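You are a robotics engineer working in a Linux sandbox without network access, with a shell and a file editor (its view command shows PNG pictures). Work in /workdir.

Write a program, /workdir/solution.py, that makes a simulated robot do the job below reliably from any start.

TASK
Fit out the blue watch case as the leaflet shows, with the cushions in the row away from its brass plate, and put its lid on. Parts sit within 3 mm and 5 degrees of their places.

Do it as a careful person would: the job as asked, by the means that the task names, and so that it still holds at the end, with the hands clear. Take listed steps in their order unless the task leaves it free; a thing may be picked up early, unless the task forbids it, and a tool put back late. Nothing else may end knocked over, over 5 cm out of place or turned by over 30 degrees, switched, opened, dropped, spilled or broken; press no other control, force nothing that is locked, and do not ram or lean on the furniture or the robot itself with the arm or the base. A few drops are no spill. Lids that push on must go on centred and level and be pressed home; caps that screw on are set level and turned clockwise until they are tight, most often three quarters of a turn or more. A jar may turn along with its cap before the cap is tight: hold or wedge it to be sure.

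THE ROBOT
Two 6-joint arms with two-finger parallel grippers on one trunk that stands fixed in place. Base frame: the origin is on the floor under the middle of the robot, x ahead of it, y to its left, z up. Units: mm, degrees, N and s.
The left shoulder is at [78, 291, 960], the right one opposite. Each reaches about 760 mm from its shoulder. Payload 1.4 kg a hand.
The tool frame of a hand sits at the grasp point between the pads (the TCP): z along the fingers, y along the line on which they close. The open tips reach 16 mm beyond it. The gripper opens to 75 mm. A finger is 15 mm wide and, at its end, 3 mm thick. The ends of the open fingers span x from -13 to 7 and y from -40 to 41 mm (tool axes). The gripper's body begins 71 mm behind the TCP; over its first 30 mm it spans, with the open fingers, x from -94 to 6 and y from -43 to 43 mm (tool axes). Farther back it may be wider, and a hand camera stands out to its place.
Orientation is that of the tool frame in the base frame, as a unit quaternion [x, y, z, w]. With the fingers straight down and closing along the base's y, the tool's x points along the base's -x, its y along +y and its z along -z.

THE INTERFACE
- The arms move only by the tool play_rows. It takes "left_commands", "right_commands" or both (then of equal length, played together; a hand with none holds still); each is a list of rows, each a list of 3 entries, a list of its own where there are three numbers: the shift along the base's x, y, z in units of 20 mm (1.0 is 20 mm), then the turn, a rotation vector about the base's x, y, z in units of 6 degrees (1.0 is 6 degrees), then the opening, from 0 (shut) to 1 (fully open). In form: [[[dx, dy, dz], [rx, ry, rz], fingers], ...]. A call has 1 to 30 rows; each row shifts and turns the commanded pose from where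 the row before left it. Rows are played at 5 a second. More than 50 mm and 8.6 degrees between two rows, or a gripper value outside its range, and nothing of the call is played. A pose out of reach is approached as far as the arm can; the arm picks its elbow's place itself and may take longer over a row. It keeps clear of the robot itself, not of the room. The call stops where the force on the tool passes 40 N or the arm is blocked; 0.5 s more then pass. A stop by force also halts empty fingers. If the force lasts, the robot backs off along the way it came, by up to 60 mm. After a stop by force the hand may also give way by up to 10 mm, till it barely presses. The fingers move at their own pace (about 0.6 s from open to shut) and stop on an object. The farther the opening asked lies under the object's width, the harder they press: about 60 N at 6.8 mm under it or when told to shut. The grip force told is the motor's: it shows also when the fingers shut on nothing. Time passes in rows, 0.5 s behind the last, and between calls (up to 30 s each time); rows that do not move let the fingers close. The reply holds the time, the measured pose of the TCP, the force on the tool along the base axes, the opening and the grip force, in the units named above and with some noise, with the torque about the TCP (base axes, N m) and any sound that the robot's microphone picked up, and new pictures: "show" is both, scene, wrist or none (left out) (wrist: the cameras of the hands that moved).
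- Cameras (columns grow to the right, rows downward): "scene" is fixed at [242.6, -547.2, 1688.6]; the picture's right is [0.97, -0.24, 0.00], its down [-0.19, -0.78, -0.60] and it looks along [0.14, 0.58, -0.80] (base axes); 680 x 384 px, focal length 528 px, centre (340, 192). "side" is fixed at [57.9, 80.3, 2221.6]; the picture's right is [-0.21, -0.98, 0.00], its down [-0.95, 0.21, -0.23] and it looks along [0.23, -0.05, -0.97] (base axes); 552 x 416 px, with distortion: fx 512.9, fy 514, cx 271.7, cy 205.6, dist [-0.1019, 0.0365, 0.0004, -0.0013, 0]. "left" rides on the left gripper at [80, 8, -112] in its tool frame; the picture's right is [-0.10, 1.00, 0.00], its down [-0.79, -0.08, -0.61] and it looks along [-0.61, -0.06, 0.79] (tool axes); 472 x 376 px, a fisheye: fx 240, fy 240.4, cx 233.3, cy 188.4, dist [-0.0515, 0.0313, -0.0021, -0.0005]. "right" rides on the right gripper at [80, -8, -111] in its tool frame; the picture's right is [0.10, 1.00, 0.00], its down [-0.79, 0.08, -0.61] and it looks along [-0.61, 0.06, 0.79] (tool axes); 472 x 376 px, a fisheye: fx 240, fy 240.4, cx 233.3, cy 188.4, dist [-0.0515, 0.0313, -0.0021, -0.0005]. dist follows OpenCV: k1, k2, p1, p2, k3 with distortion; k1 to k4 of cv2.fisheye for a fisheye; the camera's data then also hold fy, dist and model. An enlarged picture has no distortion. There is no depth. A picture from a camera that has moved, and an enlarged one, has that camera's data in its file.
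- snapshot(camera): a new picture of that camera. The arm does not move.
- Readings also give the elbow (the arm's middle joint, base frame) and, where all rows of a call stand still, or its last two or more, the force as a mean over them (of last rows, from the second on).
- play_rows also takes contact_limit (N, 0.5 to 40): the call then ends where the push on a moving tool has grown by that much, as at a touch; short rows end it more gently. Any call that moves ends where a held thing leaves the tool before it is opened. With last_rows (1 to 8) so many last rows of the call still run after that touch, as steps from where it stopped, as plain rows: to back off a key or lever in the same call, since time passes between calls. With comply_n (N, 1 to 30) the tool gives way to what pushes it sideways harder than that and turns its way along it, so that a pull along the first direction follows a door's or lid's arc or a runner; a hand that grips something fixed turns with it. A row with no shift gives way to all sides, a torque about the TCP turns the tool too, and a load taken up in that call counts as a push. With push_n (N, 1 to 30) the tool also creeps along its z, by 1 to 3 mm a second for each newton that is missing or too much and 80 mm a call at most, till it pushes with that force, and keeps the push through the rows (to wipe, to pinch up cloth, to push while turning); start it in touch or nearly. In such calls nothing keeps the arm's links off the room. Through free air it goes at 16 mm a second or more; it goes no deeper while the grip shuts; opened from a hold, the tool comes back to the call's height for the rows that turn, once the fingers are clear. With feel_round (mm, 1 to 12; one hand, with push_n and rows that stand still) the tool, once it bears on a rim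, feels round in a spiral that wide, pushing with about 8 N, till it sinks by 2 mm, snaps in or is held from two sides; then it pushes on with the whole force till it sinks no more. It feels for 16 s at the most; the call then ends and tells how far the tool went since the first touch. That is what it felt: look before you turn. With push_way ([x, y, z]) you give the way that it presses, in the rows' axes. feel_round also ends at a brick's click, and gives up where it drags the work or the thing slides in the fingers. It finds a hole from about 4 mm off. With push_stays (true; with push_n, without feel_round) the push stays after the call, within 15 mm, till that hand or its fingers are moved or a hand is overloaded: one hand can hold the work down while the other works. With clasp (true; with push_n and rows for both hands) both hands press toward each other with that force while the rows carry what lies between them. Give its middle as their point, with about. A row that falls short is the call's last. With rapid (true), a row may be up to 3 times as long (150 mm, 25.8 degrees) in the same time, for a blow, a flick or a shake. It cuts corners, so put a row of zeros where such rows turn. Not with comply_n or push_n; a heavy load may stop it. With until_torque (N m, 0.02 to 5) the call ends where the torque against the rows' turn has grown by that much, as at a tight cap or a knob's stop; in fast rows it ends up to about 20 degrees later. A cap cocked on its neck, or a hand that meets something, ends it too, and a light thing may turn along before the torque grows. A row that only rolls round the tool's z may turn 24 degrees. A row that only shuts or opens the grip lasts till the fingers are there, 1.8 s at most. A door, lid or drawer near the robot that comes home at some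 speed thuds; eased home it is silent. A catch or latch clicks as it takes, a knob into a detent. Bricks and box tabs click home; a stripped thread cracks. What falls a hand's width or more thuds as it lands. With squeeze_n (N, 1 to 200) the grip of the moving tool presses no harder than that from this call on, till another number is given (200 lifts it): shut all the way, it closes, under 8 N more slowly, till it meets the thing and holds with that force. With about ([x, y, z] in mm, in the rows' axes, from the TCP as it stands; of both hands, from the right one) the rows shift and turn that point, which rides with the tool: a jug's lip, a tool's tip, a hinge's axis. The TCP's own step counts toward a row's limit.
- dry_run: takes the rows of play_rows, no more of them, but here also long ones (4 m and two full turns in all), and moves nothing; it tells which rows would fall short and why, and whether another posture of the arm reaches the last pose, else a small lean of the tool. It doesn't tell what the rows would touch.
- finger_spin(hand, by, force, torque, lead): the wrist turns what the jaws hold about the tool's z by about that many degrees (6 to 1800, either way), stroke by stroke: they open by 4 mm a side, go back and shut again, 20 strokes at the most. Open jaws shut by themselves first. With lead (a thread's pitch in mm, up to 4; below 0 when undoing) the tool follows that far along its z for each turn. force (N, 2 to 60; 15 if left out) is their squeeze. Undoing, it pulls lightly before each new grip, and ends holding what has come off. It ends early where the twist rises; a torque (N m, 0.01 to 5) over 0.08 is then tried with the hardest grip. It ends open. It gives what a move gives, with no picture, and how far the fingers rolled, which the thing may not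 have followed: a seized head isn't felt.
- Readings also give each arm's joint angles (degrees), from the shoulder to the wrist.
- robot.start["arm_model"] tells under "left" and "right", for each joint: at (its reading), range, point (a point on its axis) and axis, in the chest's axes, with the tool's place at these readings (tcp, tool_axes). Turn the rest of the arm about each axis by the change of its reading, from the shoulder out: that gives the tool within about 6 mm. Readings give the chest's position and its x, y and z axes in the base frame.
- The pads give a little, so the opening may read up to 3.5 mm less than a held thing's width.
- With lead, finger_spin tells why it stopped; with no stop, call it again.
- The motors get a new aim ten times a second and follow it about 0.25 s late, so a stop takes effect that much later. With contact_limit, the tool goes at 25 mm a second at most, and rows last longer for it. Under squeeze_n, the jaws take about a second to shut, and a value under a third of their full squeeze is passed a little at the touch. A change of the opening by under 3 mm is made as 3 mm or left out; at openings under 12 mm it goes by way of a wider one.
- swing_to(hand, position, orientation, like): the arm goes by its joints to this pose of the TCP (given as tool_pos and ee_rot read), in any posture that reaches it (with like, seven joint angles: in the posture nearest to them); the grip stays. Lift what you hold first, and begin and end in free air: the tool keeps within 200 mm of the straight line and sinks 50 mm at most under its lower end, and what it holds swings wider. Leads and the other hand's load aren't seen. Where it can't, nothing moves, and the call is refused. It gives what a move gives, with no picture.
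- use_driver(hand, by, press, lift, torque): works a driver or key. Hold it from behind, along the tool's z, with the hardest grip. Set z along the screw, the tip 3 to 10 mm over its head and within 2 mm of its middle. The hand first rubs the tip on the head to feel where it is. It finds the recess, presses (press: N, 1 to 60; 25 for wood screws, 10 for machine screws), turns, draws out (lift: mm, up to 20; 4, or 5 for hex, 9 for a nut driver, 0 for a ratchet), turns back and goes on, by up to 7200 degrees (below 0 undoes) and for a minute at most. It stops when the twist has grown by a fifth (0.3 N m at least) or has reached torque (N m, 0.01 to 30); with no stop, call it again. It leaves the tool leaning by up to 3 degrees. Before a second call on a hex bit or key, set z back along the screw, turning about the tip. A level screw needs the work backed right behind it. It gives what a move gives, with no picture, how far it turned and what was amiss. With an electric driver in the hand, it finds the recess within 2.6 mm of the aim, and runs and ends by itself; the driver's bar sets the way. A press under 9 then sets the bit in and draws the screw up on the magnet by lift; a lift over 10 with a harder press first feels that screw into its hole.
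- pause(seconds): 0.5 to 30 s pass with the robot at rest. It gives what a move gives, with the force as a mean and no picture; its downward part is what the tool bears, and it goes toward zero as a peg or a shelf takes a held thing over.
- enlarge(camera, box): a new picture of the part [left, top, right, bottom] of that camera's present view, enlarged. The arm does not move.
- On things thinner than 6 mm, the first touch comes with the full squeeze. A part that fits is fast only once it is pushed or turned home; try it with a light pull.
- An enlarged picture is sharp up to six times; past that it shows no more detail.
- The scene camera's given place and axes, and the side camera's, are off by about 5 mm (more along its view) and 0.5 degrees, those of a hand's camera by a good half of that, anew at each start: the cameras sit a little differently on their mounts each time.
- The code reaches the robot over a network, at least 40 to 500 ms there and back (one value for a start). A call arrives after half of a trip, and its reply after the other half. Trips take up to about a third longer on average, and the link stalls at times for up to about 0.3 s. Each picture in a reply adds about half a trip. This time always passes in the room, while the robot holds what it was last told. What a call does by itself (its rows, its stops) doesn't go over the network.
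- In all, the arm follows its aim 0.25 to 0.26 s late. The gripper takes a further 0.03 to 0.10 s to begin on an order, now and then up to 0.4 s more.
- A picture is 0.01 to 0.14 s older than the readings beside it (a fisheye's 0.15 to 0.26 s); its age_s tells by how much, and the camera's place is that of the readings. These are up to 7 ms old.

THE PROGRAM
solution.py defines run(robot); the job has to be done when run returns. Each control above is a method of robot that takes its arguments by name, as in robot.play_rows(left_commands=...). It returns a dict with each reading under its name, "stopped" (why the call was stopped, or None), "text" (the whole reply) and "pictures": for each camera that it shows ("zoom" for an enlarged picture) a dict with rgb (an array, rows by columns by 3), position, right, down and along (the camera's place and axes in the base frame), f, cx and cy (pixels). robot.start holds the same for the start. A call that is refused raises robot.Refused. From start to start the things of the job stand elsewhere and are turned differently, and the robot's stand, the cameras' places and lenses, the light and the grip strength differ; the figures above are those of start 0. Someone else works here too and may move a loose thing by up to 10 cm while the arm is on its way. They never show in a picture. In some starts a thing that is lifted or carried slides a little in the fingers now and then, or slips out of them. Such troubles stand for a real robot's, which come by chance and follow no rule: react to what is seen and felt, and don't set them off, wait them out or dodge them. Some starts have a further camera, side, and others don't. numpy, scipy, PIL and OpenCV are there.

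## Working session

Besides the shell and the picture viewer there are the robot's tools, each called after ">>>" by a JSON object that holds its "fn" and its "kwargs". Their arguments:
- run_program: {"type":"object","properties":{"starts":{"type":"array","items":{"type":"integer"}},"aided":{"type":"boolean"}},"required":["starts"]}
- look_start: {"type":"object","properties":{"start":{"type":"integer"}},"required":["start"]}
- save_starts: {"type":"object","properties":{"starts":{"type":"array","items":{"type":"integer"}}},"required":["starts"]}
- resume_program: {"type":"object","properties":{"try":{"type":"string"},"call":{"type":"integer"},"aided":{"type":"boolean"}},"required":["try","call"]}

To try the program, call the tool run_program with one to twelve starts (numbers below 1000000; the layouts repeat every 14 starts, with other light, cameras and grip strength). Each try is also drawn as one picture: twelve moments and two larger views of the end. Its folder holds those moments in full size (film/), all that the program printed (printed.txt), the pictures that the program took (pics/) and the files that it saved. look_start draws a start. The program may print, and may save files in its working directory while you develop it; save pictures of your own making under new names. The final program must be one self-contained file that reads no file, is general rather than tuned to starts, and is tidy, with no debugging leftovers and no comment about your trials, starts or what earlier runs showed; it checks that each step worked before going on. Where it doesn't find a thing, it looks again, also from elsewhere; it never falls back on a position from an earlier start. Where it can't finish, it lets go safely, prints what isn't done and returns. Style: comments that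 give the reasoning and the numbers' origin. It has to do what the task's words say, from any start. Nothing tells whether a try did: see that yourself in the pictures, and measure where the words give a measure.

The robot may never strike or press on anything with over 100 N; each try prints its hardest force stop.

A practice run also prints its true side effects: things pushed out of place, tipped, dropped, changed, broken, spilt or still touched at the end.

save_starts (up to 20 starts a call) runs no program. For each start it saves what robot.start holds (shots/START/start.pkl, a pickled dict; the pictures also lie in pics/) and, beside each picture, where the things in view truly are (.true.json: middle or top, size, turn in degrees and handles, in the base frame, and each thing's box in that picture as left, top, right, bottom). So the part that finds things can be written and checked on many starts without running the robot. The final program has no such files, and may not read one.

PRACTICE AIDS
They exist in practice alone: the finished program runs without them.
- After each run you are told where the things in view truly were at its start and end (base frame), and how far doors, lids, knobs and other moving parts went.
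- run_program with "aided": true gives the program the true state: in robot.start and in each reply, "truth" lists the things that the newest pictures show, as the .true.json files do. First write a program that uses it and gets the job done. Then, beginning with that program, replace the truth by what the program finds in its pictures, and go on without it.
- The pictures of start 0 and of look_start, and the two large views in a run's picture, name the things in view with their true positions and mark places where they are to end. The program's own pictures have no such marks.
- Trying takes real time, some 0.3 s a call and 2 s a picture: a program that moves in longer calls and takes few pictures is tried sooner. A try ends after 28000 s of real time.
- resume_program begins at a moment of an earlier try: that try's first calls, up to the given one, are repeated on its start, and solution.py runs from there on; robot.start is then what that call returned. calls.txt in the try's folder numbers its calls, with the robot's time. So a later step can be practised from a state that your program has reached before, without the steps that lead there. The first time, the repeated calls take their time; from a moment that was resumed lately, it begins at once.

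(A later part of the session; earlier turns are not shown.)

```bash
cd /workdir; cat src/world.py src/find.py
```

```text
from vis import *
from kin import *
# ------------------------------------------------------------------------------------------------
# The world: one Kalman filter holds where every thing is and how each hand's readings err
# ------------------------------------------------------------------------------------------------


class Node:
    """Something with a pose on its parent. Its unknowns are a twist along the parent's axes."""

    def __init__(self, kind, local=None, parent=None, unknowns=6):
        self.kind, self.shape = kind, SHAPES.get(kind)
        self.local, self.parent = local, parent
        self.unknowns, self.slot = unknowns, slice(0, 0)
        self.sightings, self.last_seen = 0, None

    @property
    def T(self):
        return self.local if self.parent is None else self.parent.T @ self.local

    def line(self):
        """Itself and everything that it rides on."""
        return [self] + (self.parent.line() if self.parent else [])

    def basis(self):
        """The twist along the base's axes that each unknown causes."""
        return np.kron(np.eye(2), self.parent.T[:3, :3]) if self.parent else np.eye(6)

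    def correct(self, change):
        self.local = nudged(self.local, change)


class Hand(Node):
    """Where a hand truly is: its reading plus an error that is learnt from its camera's pictures."""

    # Spreads of the error's parts, from the robot's description: a rest that changes from posture to
    # posture, the six joints' zeros, sag in four joints, the camera's mount, the arm's foot.
    REST = np.array([1.2] * 3 + [0.4] * 3)
    SPREADS = np.r_[REST, 0.5, 1, 1, 2, 2, 2, 1, 1, 2, 2, [3] * 3, [1] * 3, [3] * 3]

    def __init__(self, side, read, camera):
        super().__init__(side, read, unknowns=len(self.SPREADS))
        self.mount, self.error = inv(read) @ camera, np.zeros(self.unknowns)
        self.jaws = Node('jaws', np.eye(4), self)
        self.fingers = [Node(kind, np.eye(4), self.jaws, 0) for kind in ('finger -', 'finger +')]
        self.palm = Node('palm', np.eye(4), self.jaws, 0)
        self.set_reading(read)

    def effects(self, read):
        """For readings: the twist of the tool that each unknown causes."""
        points, axes = (np.stack(np.broadcast_arrays(*each), -2) for each in posture(self.kind, read)[:2])
        joints = np.concatenate([np.cross(axes, read[..., None, :3, 3] - points) * np.pi / 180, axes], -1)
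        load = dot(np.cross(apply(read, np.array([[-44, 0, -110]])) - points, -UP), axes) / 300     # the hand's weight
        mount = np.swapaxes(np.kron(np.eye(2), read[..., :3, :3]), -1, -2)
        shifts = np.broadcast_to(np.eye(6), mount.shape)
        parts = [shifts, joints, (joints * load[..., None])[..., 1:5, :], mount, shifts[..., :3, :]]
        return np.swapaxes(np.concatenate(parts, -2), -1, -2)

    def set_reading(self, read):
        self.read, self.effect = read, self.effects(read)
        self.correct(0)

    def set_gap(self, gap):
        self.gap = gap
        for finger, side in zip(self.fingers, both(1)):
            finger.local = pose([0, side * gap / 2, 0])

    def basis(self):
        return self.effect

    def correct(self, change):
        self.error = self.error + change
        self.local = nudged(self.read, self.effect @ self.error)

    def reading_for(self, jaws, rounds=3):
        """What the arm has to read for its jaws to be at those poses."""
        read = wanted = jaws @ inv(self.jaws.local)
        for _ in range(rounds):
            read = nudged(wanted, -self.effects(read) @ self.error)
        return read

    def spare(self, jaws):
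        """The reach that is left at those poses of the jaws. Only near cases are worked out exactly."""
        spare = posture(self.kind, jaws)[2]
        near = (spare > -20) & (spare < 60)
        if near.any():
            spare[near] = posture(self.kind, self.reading_for(jaws[near], 1))[2]
        return spare


class World:
    def __init__(self, hands, things):
        self.hands, self.things = hands, things
        self.nodes = hands + [hand.jaws for hand in hands] + things
        ends = np.cumsum([node.unknowns for node in self.nodes])
        for node, end in zip(self.nodes, ends):
            node.slot = slice(end - node.unknowns, end)
        self.cover = np.eye(ends[-1]) * 1e-4
        for hand in hands:
            self.loosen(hand, Hand.SPREADS)
            self.loosen(hand.jaws, [3] * 3 + [0.3] * 3)     # the camera sits this far off its given place
        self.rng = np.random.default_rng(0)

    def known(self):
        return [thing for thing in self.things if all(node.local is not None for node in thing.line())]

    def family(self, node):
        """The node and the things that ride on it."""
        return [thing for thing in self.known() if node in thing.line()]

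    def bodies(self, hand):
        return self.known() + hand.fingers + [hand.palm]

    def loosen(self, node, spreads):
        self.cover[node.slot, node.slot] += np.diag(np.square(spreads))

    def set(self, thing, T, parent, spreads):
        """Put a thing at a pose, on a new parent, and forget what was known of it."""
        thing.parent, thing.local = parent, T if parent is None else inv(parent.T) @ T
        self.cover[thing.slot] = self.cover[:, thing.slot] = 0
        self.loosen(thing, np.maximum(spreads, 0.01))

    @staticmethod
    def forget(thing):
        thing.last_seen, thing.parent, thing.local, thing.sightings = thing.T, None, None, 0

    def tie(self, thing, picture):
        """A thing that was placed by a picture shares that hand's error, sliding on the table along its ray."""
        hand, at = picture.hand, thing.T[:3, 3]
        ray, effect = at - picture.camera[:3, 3], hand.basis()
        shift = effect[:3] + np.cross(effect[3:].T, at - hand.T[:3, 3]).T * np.pi / 180
        twist = np.vstack([shift - np.outer(ray / ray[2], shift[2]), np.outer(UP, effect[5])])
        link = np.eye(len(self.cover))
        link[thing.slot, hand.slot] = twist
        self.cover = link @ self.cover @ link.T

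    def moved(self, hand, read):
        """A new reading. The rest of the hand's error is a new one after some 150 mm of travel."""
        way = twist_to(hand.read, read)
        kept = np.exp(-(norm(way[:3]) + 3 * norm(way[3:])) / 150)
        rest = slice(hand.slot.start, hand.slot.start + 6)
        self.cover[rest] *= kept
        self.cover[:, rest] *= kept
        self.cover[rest, rest] += np.diag((1 - kept ** 2) * Hand.REST ** 2)
        hand.error = hand.error * np.r_[[kept] * 6, np.ones(hand.unknowns - 6)]
        hand.set_reading(read)

    def save(self):
        return self.cover.copy(), [dict(vars(node)) for node in self.nodes]

    def restore(self, saved):
        self.cover = saved[0].copy()
        for node, state in zip(self.nodes, saved[1]):
            vars(node).update(state)

    def jacobian(self, lines, bodies):
        """Pixels across each line for every unknown: what carries the body, less what carries the camera."""
        J = np.zeros((len(lines.X), len(self.cover)))
        for node in self.nodes:
            sign = np.array([node in body.line() for body in bodies])[lines.owner] - 1.0 * (node is lines.picture.hand)
            if sign.any():
                J[:, node.slot] = sign[:, None] * lines.jacobian(node.T) @ node.basis()
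        return J

    def fit(self, picture, matched):
        """Bring the edges of these bodies onto the picture; the filter shares out the corrections."""
        bodies, root = self.bodies(picture.hand), np.linalg.cholesky(self.cover)
        total, information, narrowing = np.zeros(len(root)), np.eye(len(root)), 1.0
        for stage in range(4):
            lines = Lines(picture, bodies, matched)
            if len(lines.X) < 8:
                break
            J = self.jacobian(lines, bodies) @ root
            width = narrowing * np.percentile(norm(J), 80)
            if stage < 2 and width > 1.0:
                # Too unsure to take the nearest steps: search the six ways in which it is most unsure.
                lines.scan(min(3 * width, 50))
                ways = np.linalg.svd(J, full_matrices=False)[2][:6].T * narrowing
                step = ways @ lines.search(J @ ways, self.rng)
                narrowing = 0.25
            else:
                lines.scan(4)
                step, information = self.refine(lines, bodies, J, -total)
                narrowing = 0.0
            total += step
            for node in self.nodes:
                if node.local is not None:
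                    node.correct((root @ step)[node.slot])
            if narrowing == 0 and abs(J @ step).max() < 0.7:
                break
        self.cover = root @ np.linalg.solve(information, root.T)

    @staticmethod
    def refine(lines, bodies, J, prior):
        """Robust least squares. A body that mostly misses its steps is not there, and gets no say."""
        step = np.zeros(len(prior))
        trust = np.array([0.2 if body.unknowns == 0 else 1.0 for body in bodies])   # the fingers' shape is rough
        for spread in (2.0, 1.5, 1.2, 1.2):
            place, score = lines.nearest(J @ step, spread)
            weight = score * lines.clean / (1 + ((place - J @ step) / (0.5 * spread)) ** 2)
            held, offered = (np.bincount(lines.owner, w, len(bodies)) for w in (weight, lines.clean))
            # Errors along one body's edges are alike, so more than 80 points tell no more.
            say = trust * np.clip(held / (offered + 1e-9) / 0.3, 0, 1) ** 2 / (1 + held / 80)
            weight *= say[lines.owner] / 0.5 ** 2       # a step is placed to half a pixel
            information = J.T @ (J * weight[:, None]) + np.eye(len(prior))
            step = np.linalg.solve(information, J.T @ (weight * place) + prior)
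        return step, information

    def match(self, picture, matched):
        """The share of these bodies' visible edge points that lie on fitting steps, and their number."""
        lines = Lines(picture, self.bodies(picture.hand), matched)
        if len(lines.X) < 8:
            return 0.0, 0.0
        lines.scan(2)
        place, score = lines.nearest(np.zeros(len(lines.X)), 1.2)
        return np.average((score > 0.25) & (abs(place) < 1.2), weights=lines.clean), lines.clean.sum()
from world import *
# ------------------------------------------------------------------------------------------------
# Finding a thing whose place is unknown: colour proposes places, the edges decide
# ------------------------------------------------------------------------------------------------

CELL = 3.0      # mm, of the plan view
PLAN = np.stack(np.meshgrid(np.arange(150, 960, CELL), np.arange(-560, 720, CELL), indexing='ij'), 2)
SYMMETRY = {'pad': 90, 'coffer': 90, 'holder': 360}     # the others look alike after half a turn
SMALL = ('cushion', 'roll', 'pad', 'coffer')
FOUND, SURE = 0.65, 0.8     # shares of fitting edges; a wrong pose mostly gives under 0.5


def on_plan(picture, image, height):
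    """An image laid out on the level plane at that height above the table."""
    uv, inside = picture.pixels(np.dstack([PLAN, np.full(PLAN.shape[:2], TABLE_Z + height)]))
    return sample(image, uv), inside


class Colours:
    """A picture's colours, balanced on the cutting mat, and which of its pixels show the hand."""

    def __init__(self, picture):
        self.picture, hand = picture, picture.hand
        uv = np.stack(np.meshgrid(*map(np.arange, picture.size // 2)), 2) * 2.0
        owner = cast(picture.camera[:3, 3], picture.rays(uv.reshape(-1, 2)), hand.fingers + [hand.palm])[1]
        self.free = cv2.resize((owner < 0).reshape(uv.shape[:2]).astype(np.float32), tuple(picture.size))
        smooth = cv2.GaussianBlur(picture.rgb, (0, 0), 0.7)
        seen, inside = on_plan(picture, np.dstack([smooth, self.free]), 0)
        table = seen[inside & (seen[..., 3] > 0.5) & (PLAN[..., 0] > 280) & (PLAN[..., 0] < 700), :3]
        mat = np.array(COLOURS['mat'], float)
        for _ in range(8):      # the commonest colour near the mat's
            weight = np.exp(-0.5 * norm((features(table) - features(mat)) / [0.25, 0.12, 0.06]) ** 2)
            mat = (weight @ table + mat) / (weight.sum() + 1)
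        self.features = features(smooth * (COLOURS['mat'] / mat))
        ground = sum(np.exp(-0.5 * norm((self.features - features(COLOURS[paint])) / spread) ** 2)
                     for paint, spread in (('mat', [0.3, 0.06, 0.04]), ('wood', [0.3, 0.12, 0.08])))
        seen, inside = on_plan(picture, np.dstack([ground, self.free]), 0)
        self.ground = (inside & (seen > [0.4, 0.5]).all(2)).astype(np.float32)

    def likeness(self, paint, seen=None):
        """From 0 to 1: could the pixels show that paint, in shade or light, in glare or blurred with the mat?"""
        seen = self.features if seen is None else seen
        top = np.array(COLOURS[PAINTS[paint]], float)
        misses = [norm((seen - look) / np.r_[0.25, [0.07 + 0.2 * norm(look[1:])] * 2])
                  for look in features([0.46 * top, 0.7 * top, top, top + 50, 0.6 * top + 35])]
        return np.exp(-0.5 * np.min(misses, 0) ** 2).astype(np.float32)

    def shown(self, family):
        """The share of these things that lies in the picture and is not behind the hand."""
        spread = np.array(corners(*[(0.1, 0.3, 0.5, 0.7, 0.9)] * 3))
        points = [apply(thing.T, thing.shape.low + spread * (thing.shape.high - thing.shape.low)) for thing in family]
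        uv, inside = self.picture.pixels(np.array(points))
        return np.mean(sample(self.free, uv) * inside)

    def agreement(self, world, family):
        """How well the pixels that these things should cover have their colours."""
        picture, bodies = self.picture, world.bodies(self.picture.hand)
        uv = picture.pixels(np.vstack([apply(thing.T, thing.shape.points) for thing in family]))[0]
        uv = world.rng.uniform(*np.clip([uv.min(0), uv.max(0)], 0, picture.size - 1), (500, 2))
        _, owner, paint, _ = cast(picture.camera[:3, 3], picture.rays(uv), bodies)
        own = np.isin(owner, [bodies.index(thing) for thing in family])
        seen = sample(self.features, uv[None])[0]
        return sum(self.likeness(p, seen[own & (paint == p)]).sum() for p in set(paint[own])) / (own.sum() + 1)

    def plate_side(self, world, case):
        """A vector toward the side of the case that shows the brass plate, or away from a side that is plain blue."""
        eye, found = self.picture.camera[:3, 3], np.zeros(3)
        for side in both(1):
            points = apply(case.T, corners((-14, 0, 14), (side * 67.5,), (13, 16, 19)))
            rays, outward = unit(points - eye), side * case.T[:3, 1]
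            uv, inside = self.picture.pixels(points)
            shown = inside & (rays @ outward < -0.25)
            shown &= cast(eye, rays, world.bodies(self.picture.hand))[0] > norm(points - eye) - 2
            brass, blue = (self.likeness(PAINTS.index(paint), sample(self.features, uv[None])[0]) for paint in ('brass', 'blue'))
            found += outward * np.mean(shown * (brass - blue / 2))
        return found


def proposals(colours, family, turns):
    """Likely places (x, y, yaw) of a family that now stands at the origin, by its colours from above."""
    points = np.vstack([apply(thing.T, thing.shape.points) for thing in family])
    half = int(norm(points[:, :2]).max() / CELL) + 6
    grid = np.stack(np.meshgrid(*[np.arange(-3 * half - 1, 3 * half + 2) * CELL / 3] * 2, indexing='ij'), 2)
    eye = UP * 20000
    spots = np.dstack([grid, np.full(grid.shape[:2], TABLE_Z + 20)]).reshape(-1, 3)
    paints = cast(eye, unit(spots - eye), family)[2].reshape(grid.shape[:2])
    window = maximum_filter(paints > 0, 29)
    contrast, filled = np.zeros((2, len(turns)) + PLAN.shape[:2], np.float32)

    def matched(plan, kernel, yaw):
        turned = cv2.warpAffine(kernel, cv2.getRotationMatrix2D((3 * half + 1,) * 2, yaw, 1), kernel.shape)
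        coarse = cv2.resize(turned, (2 * half + 1,) * 2, interpolation=cv2.INTER_AREA) * 9
        return cv2.filter2D(plan, -1, coarse, borderType=cv2.BORDER_CONSTANT)

    for paint in np.unique(paints[paints > 0]):
        # A painted solid is seen with its sides, so it is looked for somewhat under its top.
        highest = max((apply(thing.T, solid.points)[:, 2] for thing in family for solid in thing.shape.solids
                       if solid.paint == paint), key=np.max)
        plan, inside = on_plan(colours.picture, np.dstack([colours.likeness(paint), colours.free]),
                               0.7 * highest.max() + 0.3 * highest.min() - TABLE_Z)
        plan = np.where(inside & (plan[..., 1] > 0.5), plan[..., 0], 0.2)     # what is hidden may be either
        painted = paints == paint
        around = window & ~maximum_filter(painted, 9)
        for k, yaw in enumerate(turns):
            filled[k] += matched(plan, painted / np.count_nonzero(paints), yaw)
            if PAINTS[paint] != 'grey':     # which is too like the mat to stand out
                contrast[k] += matched(plan, painted / painted.sum() - around / around.sum(), yaw)
    score = contrast * filled ** 2
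    best = score.max(0) * (cv2.blur(colours.ground, (2 * half + 15,) * 2) > 0.15)      # on the table only
    best *= norm(PLAN - colours.picture.camera[:2, 3]) < 480        # farther off, a cushion is under 20 pixels wide
    peaks = np.argwhere((best == maximum_filter(best, 11)) & (best > max(0.02, 0.15 * best.max())))
    return [(*PLAN[i, j], turns[score[:, i, j].argmax()]) for i, j in sorted(peaks, key=lambda at: -best[tuple(at)])]


def level(shift, turn):
    """Spreads for a thing that rests on something level."""
    return np.array([shift, shift, 0.1, 0.1, 0.1, turn])


def find(world, colours, thing):
    """Look for a thing all over the picture, and enter it if it is there."""
    picture, period = colours.picture, SYMMETRY.get(thing.kind, 180)
    before = world.save()
    others = [other.T[:2, 3] for other in world.known() if other.kind == thing.kind]

    def vacant(place):
        return all(norm(place[:2] - other) > 20 for other in others)

    # Of the turns that look alike, those nearest to the last one seen are tried: the case's two ends differ.
    first = 0 if thing.last_seen is None else yaw_of(thing.last_seen) - period / 2
    thing.local = pose(UP * TABLE_Z)
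    family, small = world.family(thing), thing.kind in SMALL
    places = list(filter(vacant, proposals(colours, family, first + np.arange(0, period, 10))))
    best, state = FOUND, before
    for x, y, yaw in places[:8]:
        # The colours tell little about a small thing's turn, or which way round the holder stands.
        for turn in range(0, period, 45 if small else 180):
            world.restore(before)
            world.set(thing, pose([x, y, TABLE_Z], yaw=yaw + turn), None, level(5, 12) if small else level(7, 4))
            world.tie(thing, picture)
            if colours.shown(family) < 0.7:
                continue
            world.fit(picture, family)
            share, count = world.match(picture, family)
            if (share > best and count > (15 if small else 50) and vacant(thing.T[:, 3])
                    and colours.agreement(world, family) > 0.35):
                best, state = share, world.save()
        if best > (FOUND if small else SURE):      # a big thing can half fit when it is laid across itself
            break
    world.restore(state)
    return state is not before
```

```bash
cd /workdir; cat src/geo.py src/shapes.py; cat devwrap.py; cat rep2.py
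```

```text
import itertools

import cv2
import numpy as np
from scipy.linalg import block_diag
from scipy.ndimage import gaussian_filter1d, maximum_filter
from scipy.spatial import ConvexHull
from scipy.spatial.transform import Rotation

# ------------------------------------------------------------------------------------------------
# Poses: 4 x 4 matrices, in mm and degrees. A twist is a shift followed by a rotation vector.
# ------------------------------------------------------------------------------------------------

UP = np.array([0.0, 0.0, 1.0])


def rot(vector):
    matrices = Rotation.from_rotvec(np.reshape(vector, (-1, 3)), degrees=True).as_matrix()
    return matrices.reshape(np.shape(vector) + (3,))


def rotvec(matrix):
    return Rotation.from_matrix(matrix[:3, :3]).as_rotvec(degrees=True)


def pose(place=(0, 0, 0), axes=None, yaw=0.0):
    """One pose, or a stack of them for a stack of places."""
    T = np.tile(np.eye(4), np.shape(place)[:-1] + (1, 1))
    T[..., :3, :3] = rot(np.multiply.outer(yaw, UP)) if axes is None else axes
    T[..., :3, 3] = place
    return T


def inv(T):
    return np.linalg.inv(T)


def apply(T, points):
    """Points carried by one pose, or by each of a stack of poses."""
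    if T.ndim > 2 and np.ndim(points) > 1:
        return points @ np.swapaxes(T[..., :3, :3], -1, -2) + T[..., None, :3, 3]
    return np.asarray(points, float) @ np.swapaxes(T[..., :3, :3], -1, -2) + T[..., :3, 3]


def nudged(T, twist):
    """T shifted and turned about its own origin, along the axes that T is given in."""
    return pose(T[..., :3, 3] + twist[..., :3], rot(twist[..., 3:]) @ T[..., :3, :3])


def twist_to(A, B):
    """The twist for which nudged(A, twist) is B."""
    return np.r_[B[:3, 3] - A[:3, 3], rotvec(B[:3, :3] @ A[:3, :3].T)]


def raised(T, height):
    return pose([0, 0, height]) @ T


def yaw_of(T):
    return np.degrees(np.arctan2(T[1, 0], T[0, 0]))


def wrap(angle, period=360.0):
    return (angle + period / 2) % period - period / 2


def dot(a, b):
    return (a * b).sum(-1)


def norm(v):
    return np.linalg.norm(v, axis=-1)


def unit(v):
    return v / (norm(v)[..., None] + 1e-12)
from geo import *
# ------------------------------------------------------------------------------------------------
# Shapes: a few convex solids each, with the origin under the thing's middle. All sizes were
# measured in enlarged pictures of the hand cameras.
# ------------------------------------------------------------------------------------------------

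TABLE_Z = 740.0
MAT = 0.8                       # things stand this deep in the cutting mat
FLOOR, SHELL, RIM = 6.0, 29.0, 36.0     # heights in the case: floor, blue shell, tan liner
PITCH = 60.0                    # of the slots in the liner
HOLDER_SLOTS = (48.0, 16.0, -16.0, -48.0)   # the long divider stands in the first
HOLDER_FOOT = 8.0

# Colours of faces that look up, in the light in which the mat has the first of them.
COLOURS = {'mat': (86, 90, 90), 'wood': (195, 148, 85), 'paper': (195, 188, 175), 'tan': (152, 128, 90),
           'blue': (50, 62, 79), 'brown': (120, 88, 58), 'steel': (150, 143, 131), 'red': (120, 48, 47),
           'grey': (80, 80, 78), 'green': (52, 91, 61), 'cream': (200, 186, 158), 'black': (70, 68, 66),
           'brass': (165, 132, 60), 'strap': (140, 92, 58)}
PAINTS = list(COLOURS)


class Solid:
    """The convex hull of some points: its faces for rays and clearances, its edges for matching."""

    def __init__(self, points, paint, matched=True):
        self.points = np.asarray(points, float)
        self.paint = PAINTS.index(paint)
        hull = ConvexHull(self.points)
        self.planes = hull.equations[np.unique(hull.equations.round(4), axis=0, return_index=True)[1]]
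        self.low, self.high = self.points.min(0), self.points.max(0)
        self.centre = (self.low + self.high) / 2
        self.radius = norm(self.points - self.centre).max()
        self.edges = []
        for a, (ends, neighbours) in enumerate(zip(hull.simplices, hull.neighbors)):
            for k, b in enumerate(neighbours):
                na, nb = hull.equations[a, :3], hull.equations[b, :3]
                if matched and a < b and na @ nb < 0.9999:
                    self.edges.append(np.r_[self.points[np.delete(ends, k)].ravel(), na, nb])


class Shape:
    def __init__(self, *solids):
        self.solids = solids
        self.points = np.vstack([s.points for s in solids])
        self.low, self.high = self.points.min(0), self.points.max(0)
        self.edges = np.array([e for s in solids for e in s.edges]).reshape(-1, 4, 3)


def corners(xs, ys, zs):
    return list(itertools.product(xs, ys, zs))


def both(half):
    return -half, half


def prism(outline, ys):
    return [(x, y, z) for x, z in outline for y in ys]


def rounded(hx, hy, radius, zs):
    return [(sx * (hx - radius + radius * np.cos(a)), sy * (hy - radius + radius * np.sin(a)), z)
            for a in np.linspace(0, np.pi / 2, 4) for sx in both(1) for sy in both(1) for z in zs]


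def stud(x, y, radius, zs):
    return Solid([(x + radius * np.cos(a), y + radius * np.sin(a), z)
                  for a in np.arange(12) * np.pi / 6 for z in zs], 'brass')


def pieces(half, cuts, width):
    """What is left of the stretch from -half to half between cuts of that width."""
    ends = [-half] + [cut + side * width / 2 for cut in sorted(cuts) for side in both(1)] + [half]
    return zip(ends[::2], ends[1::2])


def case_shape():
    """236 x 116 inside. The liner is 3.5 thick, with slots of 5 whose mouths flare by 1."""
    solids = [Solid(corners(both(121.5), both(61.5), (1, FLOOR)), 'tan'),
              Solid(corners(both(22), (-67.5, -66.5), (8, 24)), 'brass', matched=False)]
    shell = np.array(rounded(126.5, 66.5, 3, (0, SHELL)))
    for axis, inner, half, slots in ((1, 58, 121.5, (-PITCH, 0, PITCH)), (0, 118, 61.5, (0,))):
        for side in both(1):
            outside = shell[shell[:, axis] * side > 0]
            inside = outside.copy()
            inside[:, axis] = side * (inner + 3.5)
            solids.append(Solid(np.vstack([outside, inside]), 'blue'))
            faces = (side * inner, side * (inner + 3.5))
            for (a, b), (c, d) in zip(pieces(half, slots, 5), pieces(half, slots, 7)):
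                piece = np.array(corners((a, b), faces, (FLOOR, RIM - 1)) + corners((c, d), faces, (RIM,)))
                solids.append(Solid(piece[:, [1 - axis, axis, 2]], 'tan'))
    return Shape(*solids)


def divider_shape(half, notches, whole, notched):
    return Shape(Solid(corners(both(half), both(2), whole), 'brown'),
                 *[Solid(corners(xs, both(2), notched), 'brown') for xs in pieces(half, notches, 5)])


def cushion_shape(scale=1.0, radius=8.6):
    points = []
    for a in np.linspace(0, np.pi / 2, 5):
        inset, rise = radius * (1 - np.cos(a)), radius * (1 - np.sin(a))
        points += rounded(21.9 - inset, 27 - inset, radius - inset, (rise, 42.5 - rise))
    return Shape(Solid(np.unique(np.round(points, 6), axis=0) * scale, 'cream'))


def roll_shape(radius=8.7):
    crown = [(radius * np.cos(a), 41.2 - radius + radius * np.sin(a)) for a in np.linspace(0, np.pi, 13)]
    return Shape(Solid(prism(crown + [(-radius, 0), (radius, 0)], both(27.5)), 'red'))


def lid_shape():
    """The strap is 16 wide and 4 thick, and arches 27 above the lid."""
    arch = [(61, 32.5), (44, 32.5), (29, 50.3), (0, 55.5)]
    links = [[(side * x, z - down) for x, z in ends for down in (0, 4)]
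             for side in both(1) for ends in zip(arch, arch[1:])]
    return Shape(Solid(rounded(126.4, 66.5, 3, (0, 28.5)), 'blue'),
                 *[Solid(prism(link, both(8.1)), 'strap') for link in links])


def holder_shape():
    return Shape(Solid(corners(both(50), both(60), (0, 4.7)), 'steel'),
                 *[Solid(corners((x - 6, x + 6), ys, (4.7, 17.7)), 'steel')
                   for x in both(42) for ys in pieces(60, HOLDER_SLOTS, 6)])


# A finger at its tip, knee and root, in the tool's axes: z, from x, to x, inner y, outer y.
FINGER = ((16, -5, 6.2, 0, 2.8), (-12, -29, 7.1, 0.5, 7.2), (-58, -90, 9.9, 1.9, 23.2))


def finger_shape(side):
    tip, knee, root = [corners((x0, x1), (side * y0, side * y1), (z,)) for z, x0, x1, y0, y1 in FINGER]
    return Shape(Solid(tip + knee, 'black'), Solid(knee + root, 'black'))


SHAPES = {
    'case': case_shape(), 'lid': lid_shape(), 'holder': holder_shape(),
    'long divider': divider_shape(120.7, (-PITCH, 0, PITCH), (0, 13.6), (13.6, 27.7)),
    'short divider': divider_shape(60.8, (0,), (14.2, 27.7), (0, 14.2)),
    'cushion': cushion_shape(), 'roll': roll_shape(),
    'pad': Shape(Solid(corners(both(27.4), both(27.4), (0, 39.7)), 'grey'),
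                 *[stud(x, y, 3.3, (39, 39.9)) for x in both(11.8) for y in both(11.8)]),
    'coffer': Shape(Solid(corners(both(27.45), both(27.45), (0, 29.6)), 'green'), stud(0, 0, 6.4, (29.6, 42))),
    'finger -': finger_shape(-1), 'finger +': finger_shape(1),
    'palm': Shape(Solid(corners((-94, 11), both(62), (-101, -56)), 'black', matched=False),
                  Solid(corners((-80, -8), both(36), (-260, -101)), 'black', matched=False)),
}


# ---- development only
import pickle, time, os, sys, traceback, glob
np.set_printoptions(precision=1, suppress=True, linewidth=200)
_LOG = open('dbg.txt', 'a', buffering=1)
class _Robot:
    def __init__(s, robot, n=0):
        s.r, s.n, s.start, s.Refused, s.t = robot, n, robot.start, robot.Refused, robot.start.get('t', 0); s.calls = []; s.last = robot.start
    def __getattr__(s, name):
        if name.startswith('__'): raise AttributeError(name)
        def call(**kw):
            s.n += 1
            r = getattr(s.r, name)(**kw)
            s.t = r.get('t', s.t)
            if name != 'snapshot': s.last = r
            s.calls.append((s.n, name, kw, {k: v for k, v in r.items() if k != 'pictures'}))
            if r.get('stopped'): dbg('STOPPED', r['stopped'])
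            for line in r.get('text', '').split('\n'):
                if 'sound' in line.lower() or 'heard' in line.lower(): dbg('SOUND', line)
            return r
        return call
    def __reduce__(s): return (_get_robot, ())
def _get_robot(): return _R
def dbg(*a):
    print(f'{_R.n:4d} {_R.t:6.1f}', *[round(float(x), 2) if isinstance(x, (float, np.floating)) else tuple(round(float(y), 2) for y in x) if isinstance(x, tuple) else x for x in a], file=_LOG)
def dbg_force(arm):
    return np.array(_R.last.get(arm.side + '_mean force', _R.last[arm.side + '_ft_force']))
_print = print
def print(*a, **k):
    if 'file' not in k: _print(f'{_R.n:4d} {_R.t:6.1f} PRINT', *a, file=_LOG)
    _print(*a, **k)
_held = [None]
def dbg_held(arm, picture=None):
    if not arm.load: return
    if picture is None: _held[0] = arm.load.local
    else: dbg('  held', twist_to(_held[0], arm.load.local), arm.world.match(picture, [arm.load]), 'gap', arm.hand.gap)
def dbg_step(f, stage, tag='step'):
    h = f.in_case(f.foot)[:, 2]; T = inv(f.case.T) @ f.thing.T
    e = (apply(T, f.foot) - apply(f.target(*stage), f.foot)); o = np.argsort(apply(f.goal, f.foot) @ f.low)
    dbg('    ' + tag, tuple(stage), 'h', round(h.min(), 1), round(h.max(), 1), 'R', round(f.arm.resistance(f.free), 1), np.round(f.arm.felt - f.free, 2).tolist(), 'low', e[o[-1], :2], 'high', e[o[0], :2])
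def dbg_move(m):
    dbg('=== MOVE', m.thing.kind, m.hand.kind, 'lean', round(np.degrees(np.arccos(-m.local[2, 2]))), 'seat', m.seat, 'cost', m.cost, 'from', m.thing.T[:3, 3], 'to', m.goal[:3, 3], 'wall', round(time.time() - _T0))
def dbg_look(job, arm):
    W, pic = job.world, job.picture
    im = cv2.resize(pic.rgb[..., ::-1].astype(np.uint8), None, fx=2, fy=2, interpolation=cv2.INTER_CUBIC)
    B = W.bodies(pic.hand); L = Lines(pic, B, B[:-1])
    if len(L.uv):
        L.scan(3); pl, w = L.nearest(np.zeros(len(L.uv)), 1.5)
        for uv, p, ww in zip(L.uv, pl, w):
            c = (0, 255, 0) if ww > 0.25 and abs(p) < 0.6 else (0, 255, 255) if ww > 0.25 and abs(p) < 1.2 else (0, 0, 255)
            cv2.circle(im, tuple(np.rint(((uv + .5) * 2 - .5) * 16).astype(int)), 14, c, -1, cv2.LINE_AA, 4)
    cv2.imwrite(f'o{_R.n:04d}.jpg', im, [1, 88])
def dbg_checkpoint(job, tag=''):
    keep = job.__dict__.pop('picture', None), job.__dict__.pop('colours', None)
    shapes = [(n, n.shape) for n in job.world.nodes + [f for h in job.world.hands for f in h.fingers + [h.palm]]]
    for n, _ in shapes: n.shape = None
    with open(f'ck{_R.n:04d}.pkl', 'wb') as f: _Pickler(f).dump(job)
    for n, s in shapes: n.shape = s
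    job.picture, job.colours = keep
    pickle.dump(_R.calls, open('calls.pkl', 'wb'))
    dbg('checkpoint', tag)
    if len(job.seated) or 0 in SKIP:
        for k in SKIP: 
            job.seated[k] = Move(0, None, Node('cushion'), 0, None, k); job.seated[k].thing = None
    if STOP_AFTER is not None and len(job.seated) >= STOP_AFTER: raise SystemExit
_sits = Job.sits
Job.sits = lambda s, m: True if m.thing is None else _sits(s, m)
class _Pickler(pickle.Pickler):
    def persistent_id(s, o):
        if isinstance(o, type) and globals().get(o.__name__) is o and o.__module__ == Job.__module__: return o.__name__
        if isinstance(o, _Robot): return '_R'
class _Unpickler(pickle.Unpickler):
    def persistent_load(s, name): return globals()[name]
def run(robot):
    global _R, _T0
    _R, _T0 = _Robot(robot), time.time()
    pickle.dump(dict(robot.start, pictures={k: v for k, v in robot.start['pictures'].items() if k in ('left', 'right')}), open('start.pkl', 'wb'))
    try:
        if RESUME:
            _R.n = int(RESUME[-8:-4]); job = _Unpickler(open(RESUME, 'rb')).load()
            for n in job.world.nodes + [f for h in job.world.hands for f in h.fingers + [h.palm]]: n.shape = SHAPES.get(n.kind)
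        else:
            job = Job(_R)
        job.run()
    except SystemExit:
        pass
    except BaseException:
        dbg(traceback.format_exc()); print(traceback.format_exc()[-600:])
    dbg('END wall', round(time.time() - _T0))
    pickle.dump(_R.calls, open('calls.pkl', 'wb'))
import sys,re,glob
for d in sorted(glob.glob(f'/workdir/runs/{sys.argv[1]}*')):
    print('#####',d.split('/')[-1],end=''); out=''
    for l in open(d+'/dbg.txt'):
        l=re.sub(r' +',' ',l.strip()).replace('[ ','[').replace(' ]',']'); w=l.split(' ')
        if 'MOVE' in l: out+='\n'+w[0]+' '+re.sub(r' from.*wall',' w',' '.join(w[4:])).replace(' divider','').replace('lean ','L').replace('seat ','s').replace('cost ','c').replace('left','l').replace('right','r')
        elif ' dip ' in l or ' level ' in l: out+=f' {w[2][0]}{"+" if w[3]=="True" else "-"}{round(float(w[4]))}'
        elif ' down ' in l and 'put' not in l: out+=f' drop{w[3][:-2]} z{w[6]}'
        elif ' pressed ' in l: out+=' P'+' '.join(w[3:])
        elif ' seated' in l: out+=' S'+' '.join(w[3:10])
        elif re.search('TROUBLE|Trouble|Error|lost|STOPPED|SOUND|END',l): out+='\n  !! '+l[:150]
    print(out)
```

```bash
cd /workdir; cat fake.py; cat ed.py
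```

```text
"""An ideal robot with my own renderer: tests the program's flow. fake.py LAYOUT [fault ...]"""
import sys,os,pickle,json,glob,types,time
import numpy as np,cv2
lay=int(sys.argv[1]); FAULT=dict(a.split('=') for a in sys.argv[2:])
d=f'/tmp/fake{lay}'; os.system(f'rm -rf {d}; mkdir {d}'); os.chdir(d)
m=types.ModuleType('sol'); sys.modules['sol']=m; exec(compile(open('/workdir/solution.py').read(),'solution.py','exec'),m.__dict__)
g=m.__dict__; globals().update({k:v for k,v in g.items() if not k.startswith('_') and k not in('run','print','d','m','g')})
KIND={'watch case':'case','long divider':'long divider','short divider':'short divider','watch cushion':'cushion','ring roll':'roll','cufflink pad':'pad','stud coffer':'coffer','case lid':'lid','divider holder':'holder'}
def truth(s):
    seen={}
    for k in (s%14,s%14+14):
      for f in glob.glob(f'/workdir/shots/{k}/pics/*.true.json'):
        for t in json.load(open(f))['things']:
            if t['name'] in KIND and not any(n==t['name'] and norm(np.array(c)-t['centre'])<5 for n,c in seen): seen[(t['name'],tuple(t['centre']))]=t
    out=[(KIND[t['name']],pose(t['centre'][:2]+[740.],yaw=t['yaw'])) for k,t in sorted(seen.items())]
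    L=[T for k,T in out if k=='long divider'][0]; S=[T for k,T in out if k=='short divider'][0]
    if (inv(L)@S)[1,3]>0: L=L@pose(yaw=180)
    H=L@pose([0,-48,0])
    return [x for x in out if 'divider' not in x[0] and x[0]!='holder']+[('holder',H)]+[(k,H@pose([0,y,8])) for (k,_),y in zip(SEATS,HOLDER_SLOTS)]
class Robot:
    class Refused(Exception): pass
    def __init__(s):
        s.start=pickle.load(open(f'/workdir/shots/{lay}/start.pkl','rb')); s.t=0
        s.H={h:Hand(h,reading(s.start,h),camera_pose(s.start['pictures'][h])) for h in PIVOT}
        for h in s.H.values(): h.set_gap(75.)
        s.things=[Node(k,T) for k,T in truth(lay)]; s.case=[t for t in s.things if t.kind=='case'][0]; s.grips=0; s.rows=0
    def held(s,h): return next((t for t in s.things if t.parent is h),None)
    def reply(s,stopped=None):
        r=dict(t=s.t,stopped=stopped,text='')
        for k,h in s.H.items():
            t=s.held(h); f=0
            if t and t is not s.case:
                p=apply(t.T,t.shape.points); c=apply(inv(s.case.T),p); inside=(abs(c[:,:2].mean(0))<[125,65]).all()
                f=max(0,0.8*((SHELL if t.kind=='lid' else FLOOR)*inside+740-p[:,2].min()))
                if inside and FAULT.get('block')==t.kind and s.grips<=int(FAULT.get('till',99)): f=max(0,0.8*(776-p[:,2].min()))
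            r.update({k+'_tool_pos':h.read[:3,3].tolist(),k+'_ee_rot':Rotation.from_matrix(h.read[:3,:3]).as_quat().tolist(),k+'_ft_force':[0,0,f],k+'_torque':[0,0,0],k+'_finger_gap':h.gap})
        return r
    def leave(s,t,upright=True):
        T=t.T; c=inv(s.case.T)@T; t.parent=None
        if t is not s.case and (abs(c[:2,3])<[120,60]).all(): t.parent=s.case; t.local=pose([*c[:2,3],SHELL if t.kind=='lid' else FLOOR],yaw=yaw_of(c))
        else: t.local=pose([*T[:2,3],748 if 'divider' in t.kind else 740],yaw=yaw_of(T))
    def play_rows(s,**kw):
        for k,h in s.H.items():
            for a,b,o in kw.get(k+'_commands',[]):
                assert norm(a)*20<=50 and norm(b)*6<=8.6 and 0<=o<=1,(a,b,o)
                s.t+=0.2; h.set_reading(nudged(h.read,np.r_[np.array(a)*20,np.array(b)*6])); t=s.held(h)
                sp=posture(k,h.read)[2]
                if sp<-1: dbg('FAKE out of reach',float(sp))
                if t is None and o==0 and h.gap>1:
                    tip=apply(h.T,[0,0,12])
                    for x in sorted(s.things,key=lambda x:x.kind=='case'):
                        if x.kind!='holder' and clearance(tip[None],[(x.shape,x.T)])<1.5:
                            w=np.ptp(apply(inv(h.T)@x.T,x.shape.points)[:,1]); w={'case':8.5,'lid':16}.get(x.kind,4 if 'divider' in x.kind else w)
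                            x.local=inv(h.T)@x.T; x.parent=h; h.set_gap(min(w,h.gap)-1); s.grips+=1; s.rows=0; break
                    else: h.set_gap(0.)
                elif t is None or o*75>h.gap+1:
                    if t: s.leave(t)
                    h.set_gap(o*75)
                s.rows+=1
                if t and s.grips==int(FAULT.get('drop',-1)) and s.rows==9:
                    s.leave(t); h.set_gap(0.); return s.reply('the held thing left the tool')
                if t and s.grips==int(FAULT.get('slide',-1)) and s.rows==12: t.local=nudged(t.local,np.array([3,0,5,0,5,0.]))
                if t and s.grips==int(FAULT.get('move',-1)) and s.rows==12: s.case.local=nudged(s.case.local,np.array([-10,-60,0,0,0,15.]))
        s.t+=0.5; return s.reply()
    def pause(s,seconds): s.t+=seconds; return s.reply()
    def snapshot(s,camera):
        h=s.H[camera]; D=dict(s.start['pictures'][camera]); C=h.read@h.mount
        D.update(position=C[:3,3],right=C[:3,0],down=C[:3,1],along=C[:3,2]); P=Picture(D,h)
        uv=np.stack(np.meshgrid(np.arange(472.),np.arange(376.)),2).reshape(-1,2)+np.random.uniform(-.5,.5,(472*376,2))
        _,o,p,n=cast(C[:3,3],P.rays(uv),s.things+h.fingers+[h.palm])
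        rgb=np.array(list(COLOURS.values()),np.float32)[p]*np.where(n[:,2]>LIT,1,0.46)[:,None]
        D['rgb']=cv2.GaussianBlur(rgb.reshape(376,472,3).astype(np.float32),(0,0),0.8).astype(np.uint8)
        return dict(s.reply(),pictures={camera:D})
R=Robot(); m.run(R)
for t in R.things:
    if t.parent is not R.case and t.kind not in('case','holder'): print('LEFT',t.kind,t.T[:3,3])
def sub(f,a,b):
    f='/workdir/'+f; s=open(f).read(); assert s.count(a)==1,(f,s.count(a),a); open(f,'w').write(s.replace(a,b))
def between(f,a,b,new):
    f='/workdir/'+f; s=open(f).read(); assert s.count(a)==1,(f,s.count(a),a); i=s.index(a); j=s.index(b,i+1); open(f,'w').write(s[:i]+new+s[j:])
```

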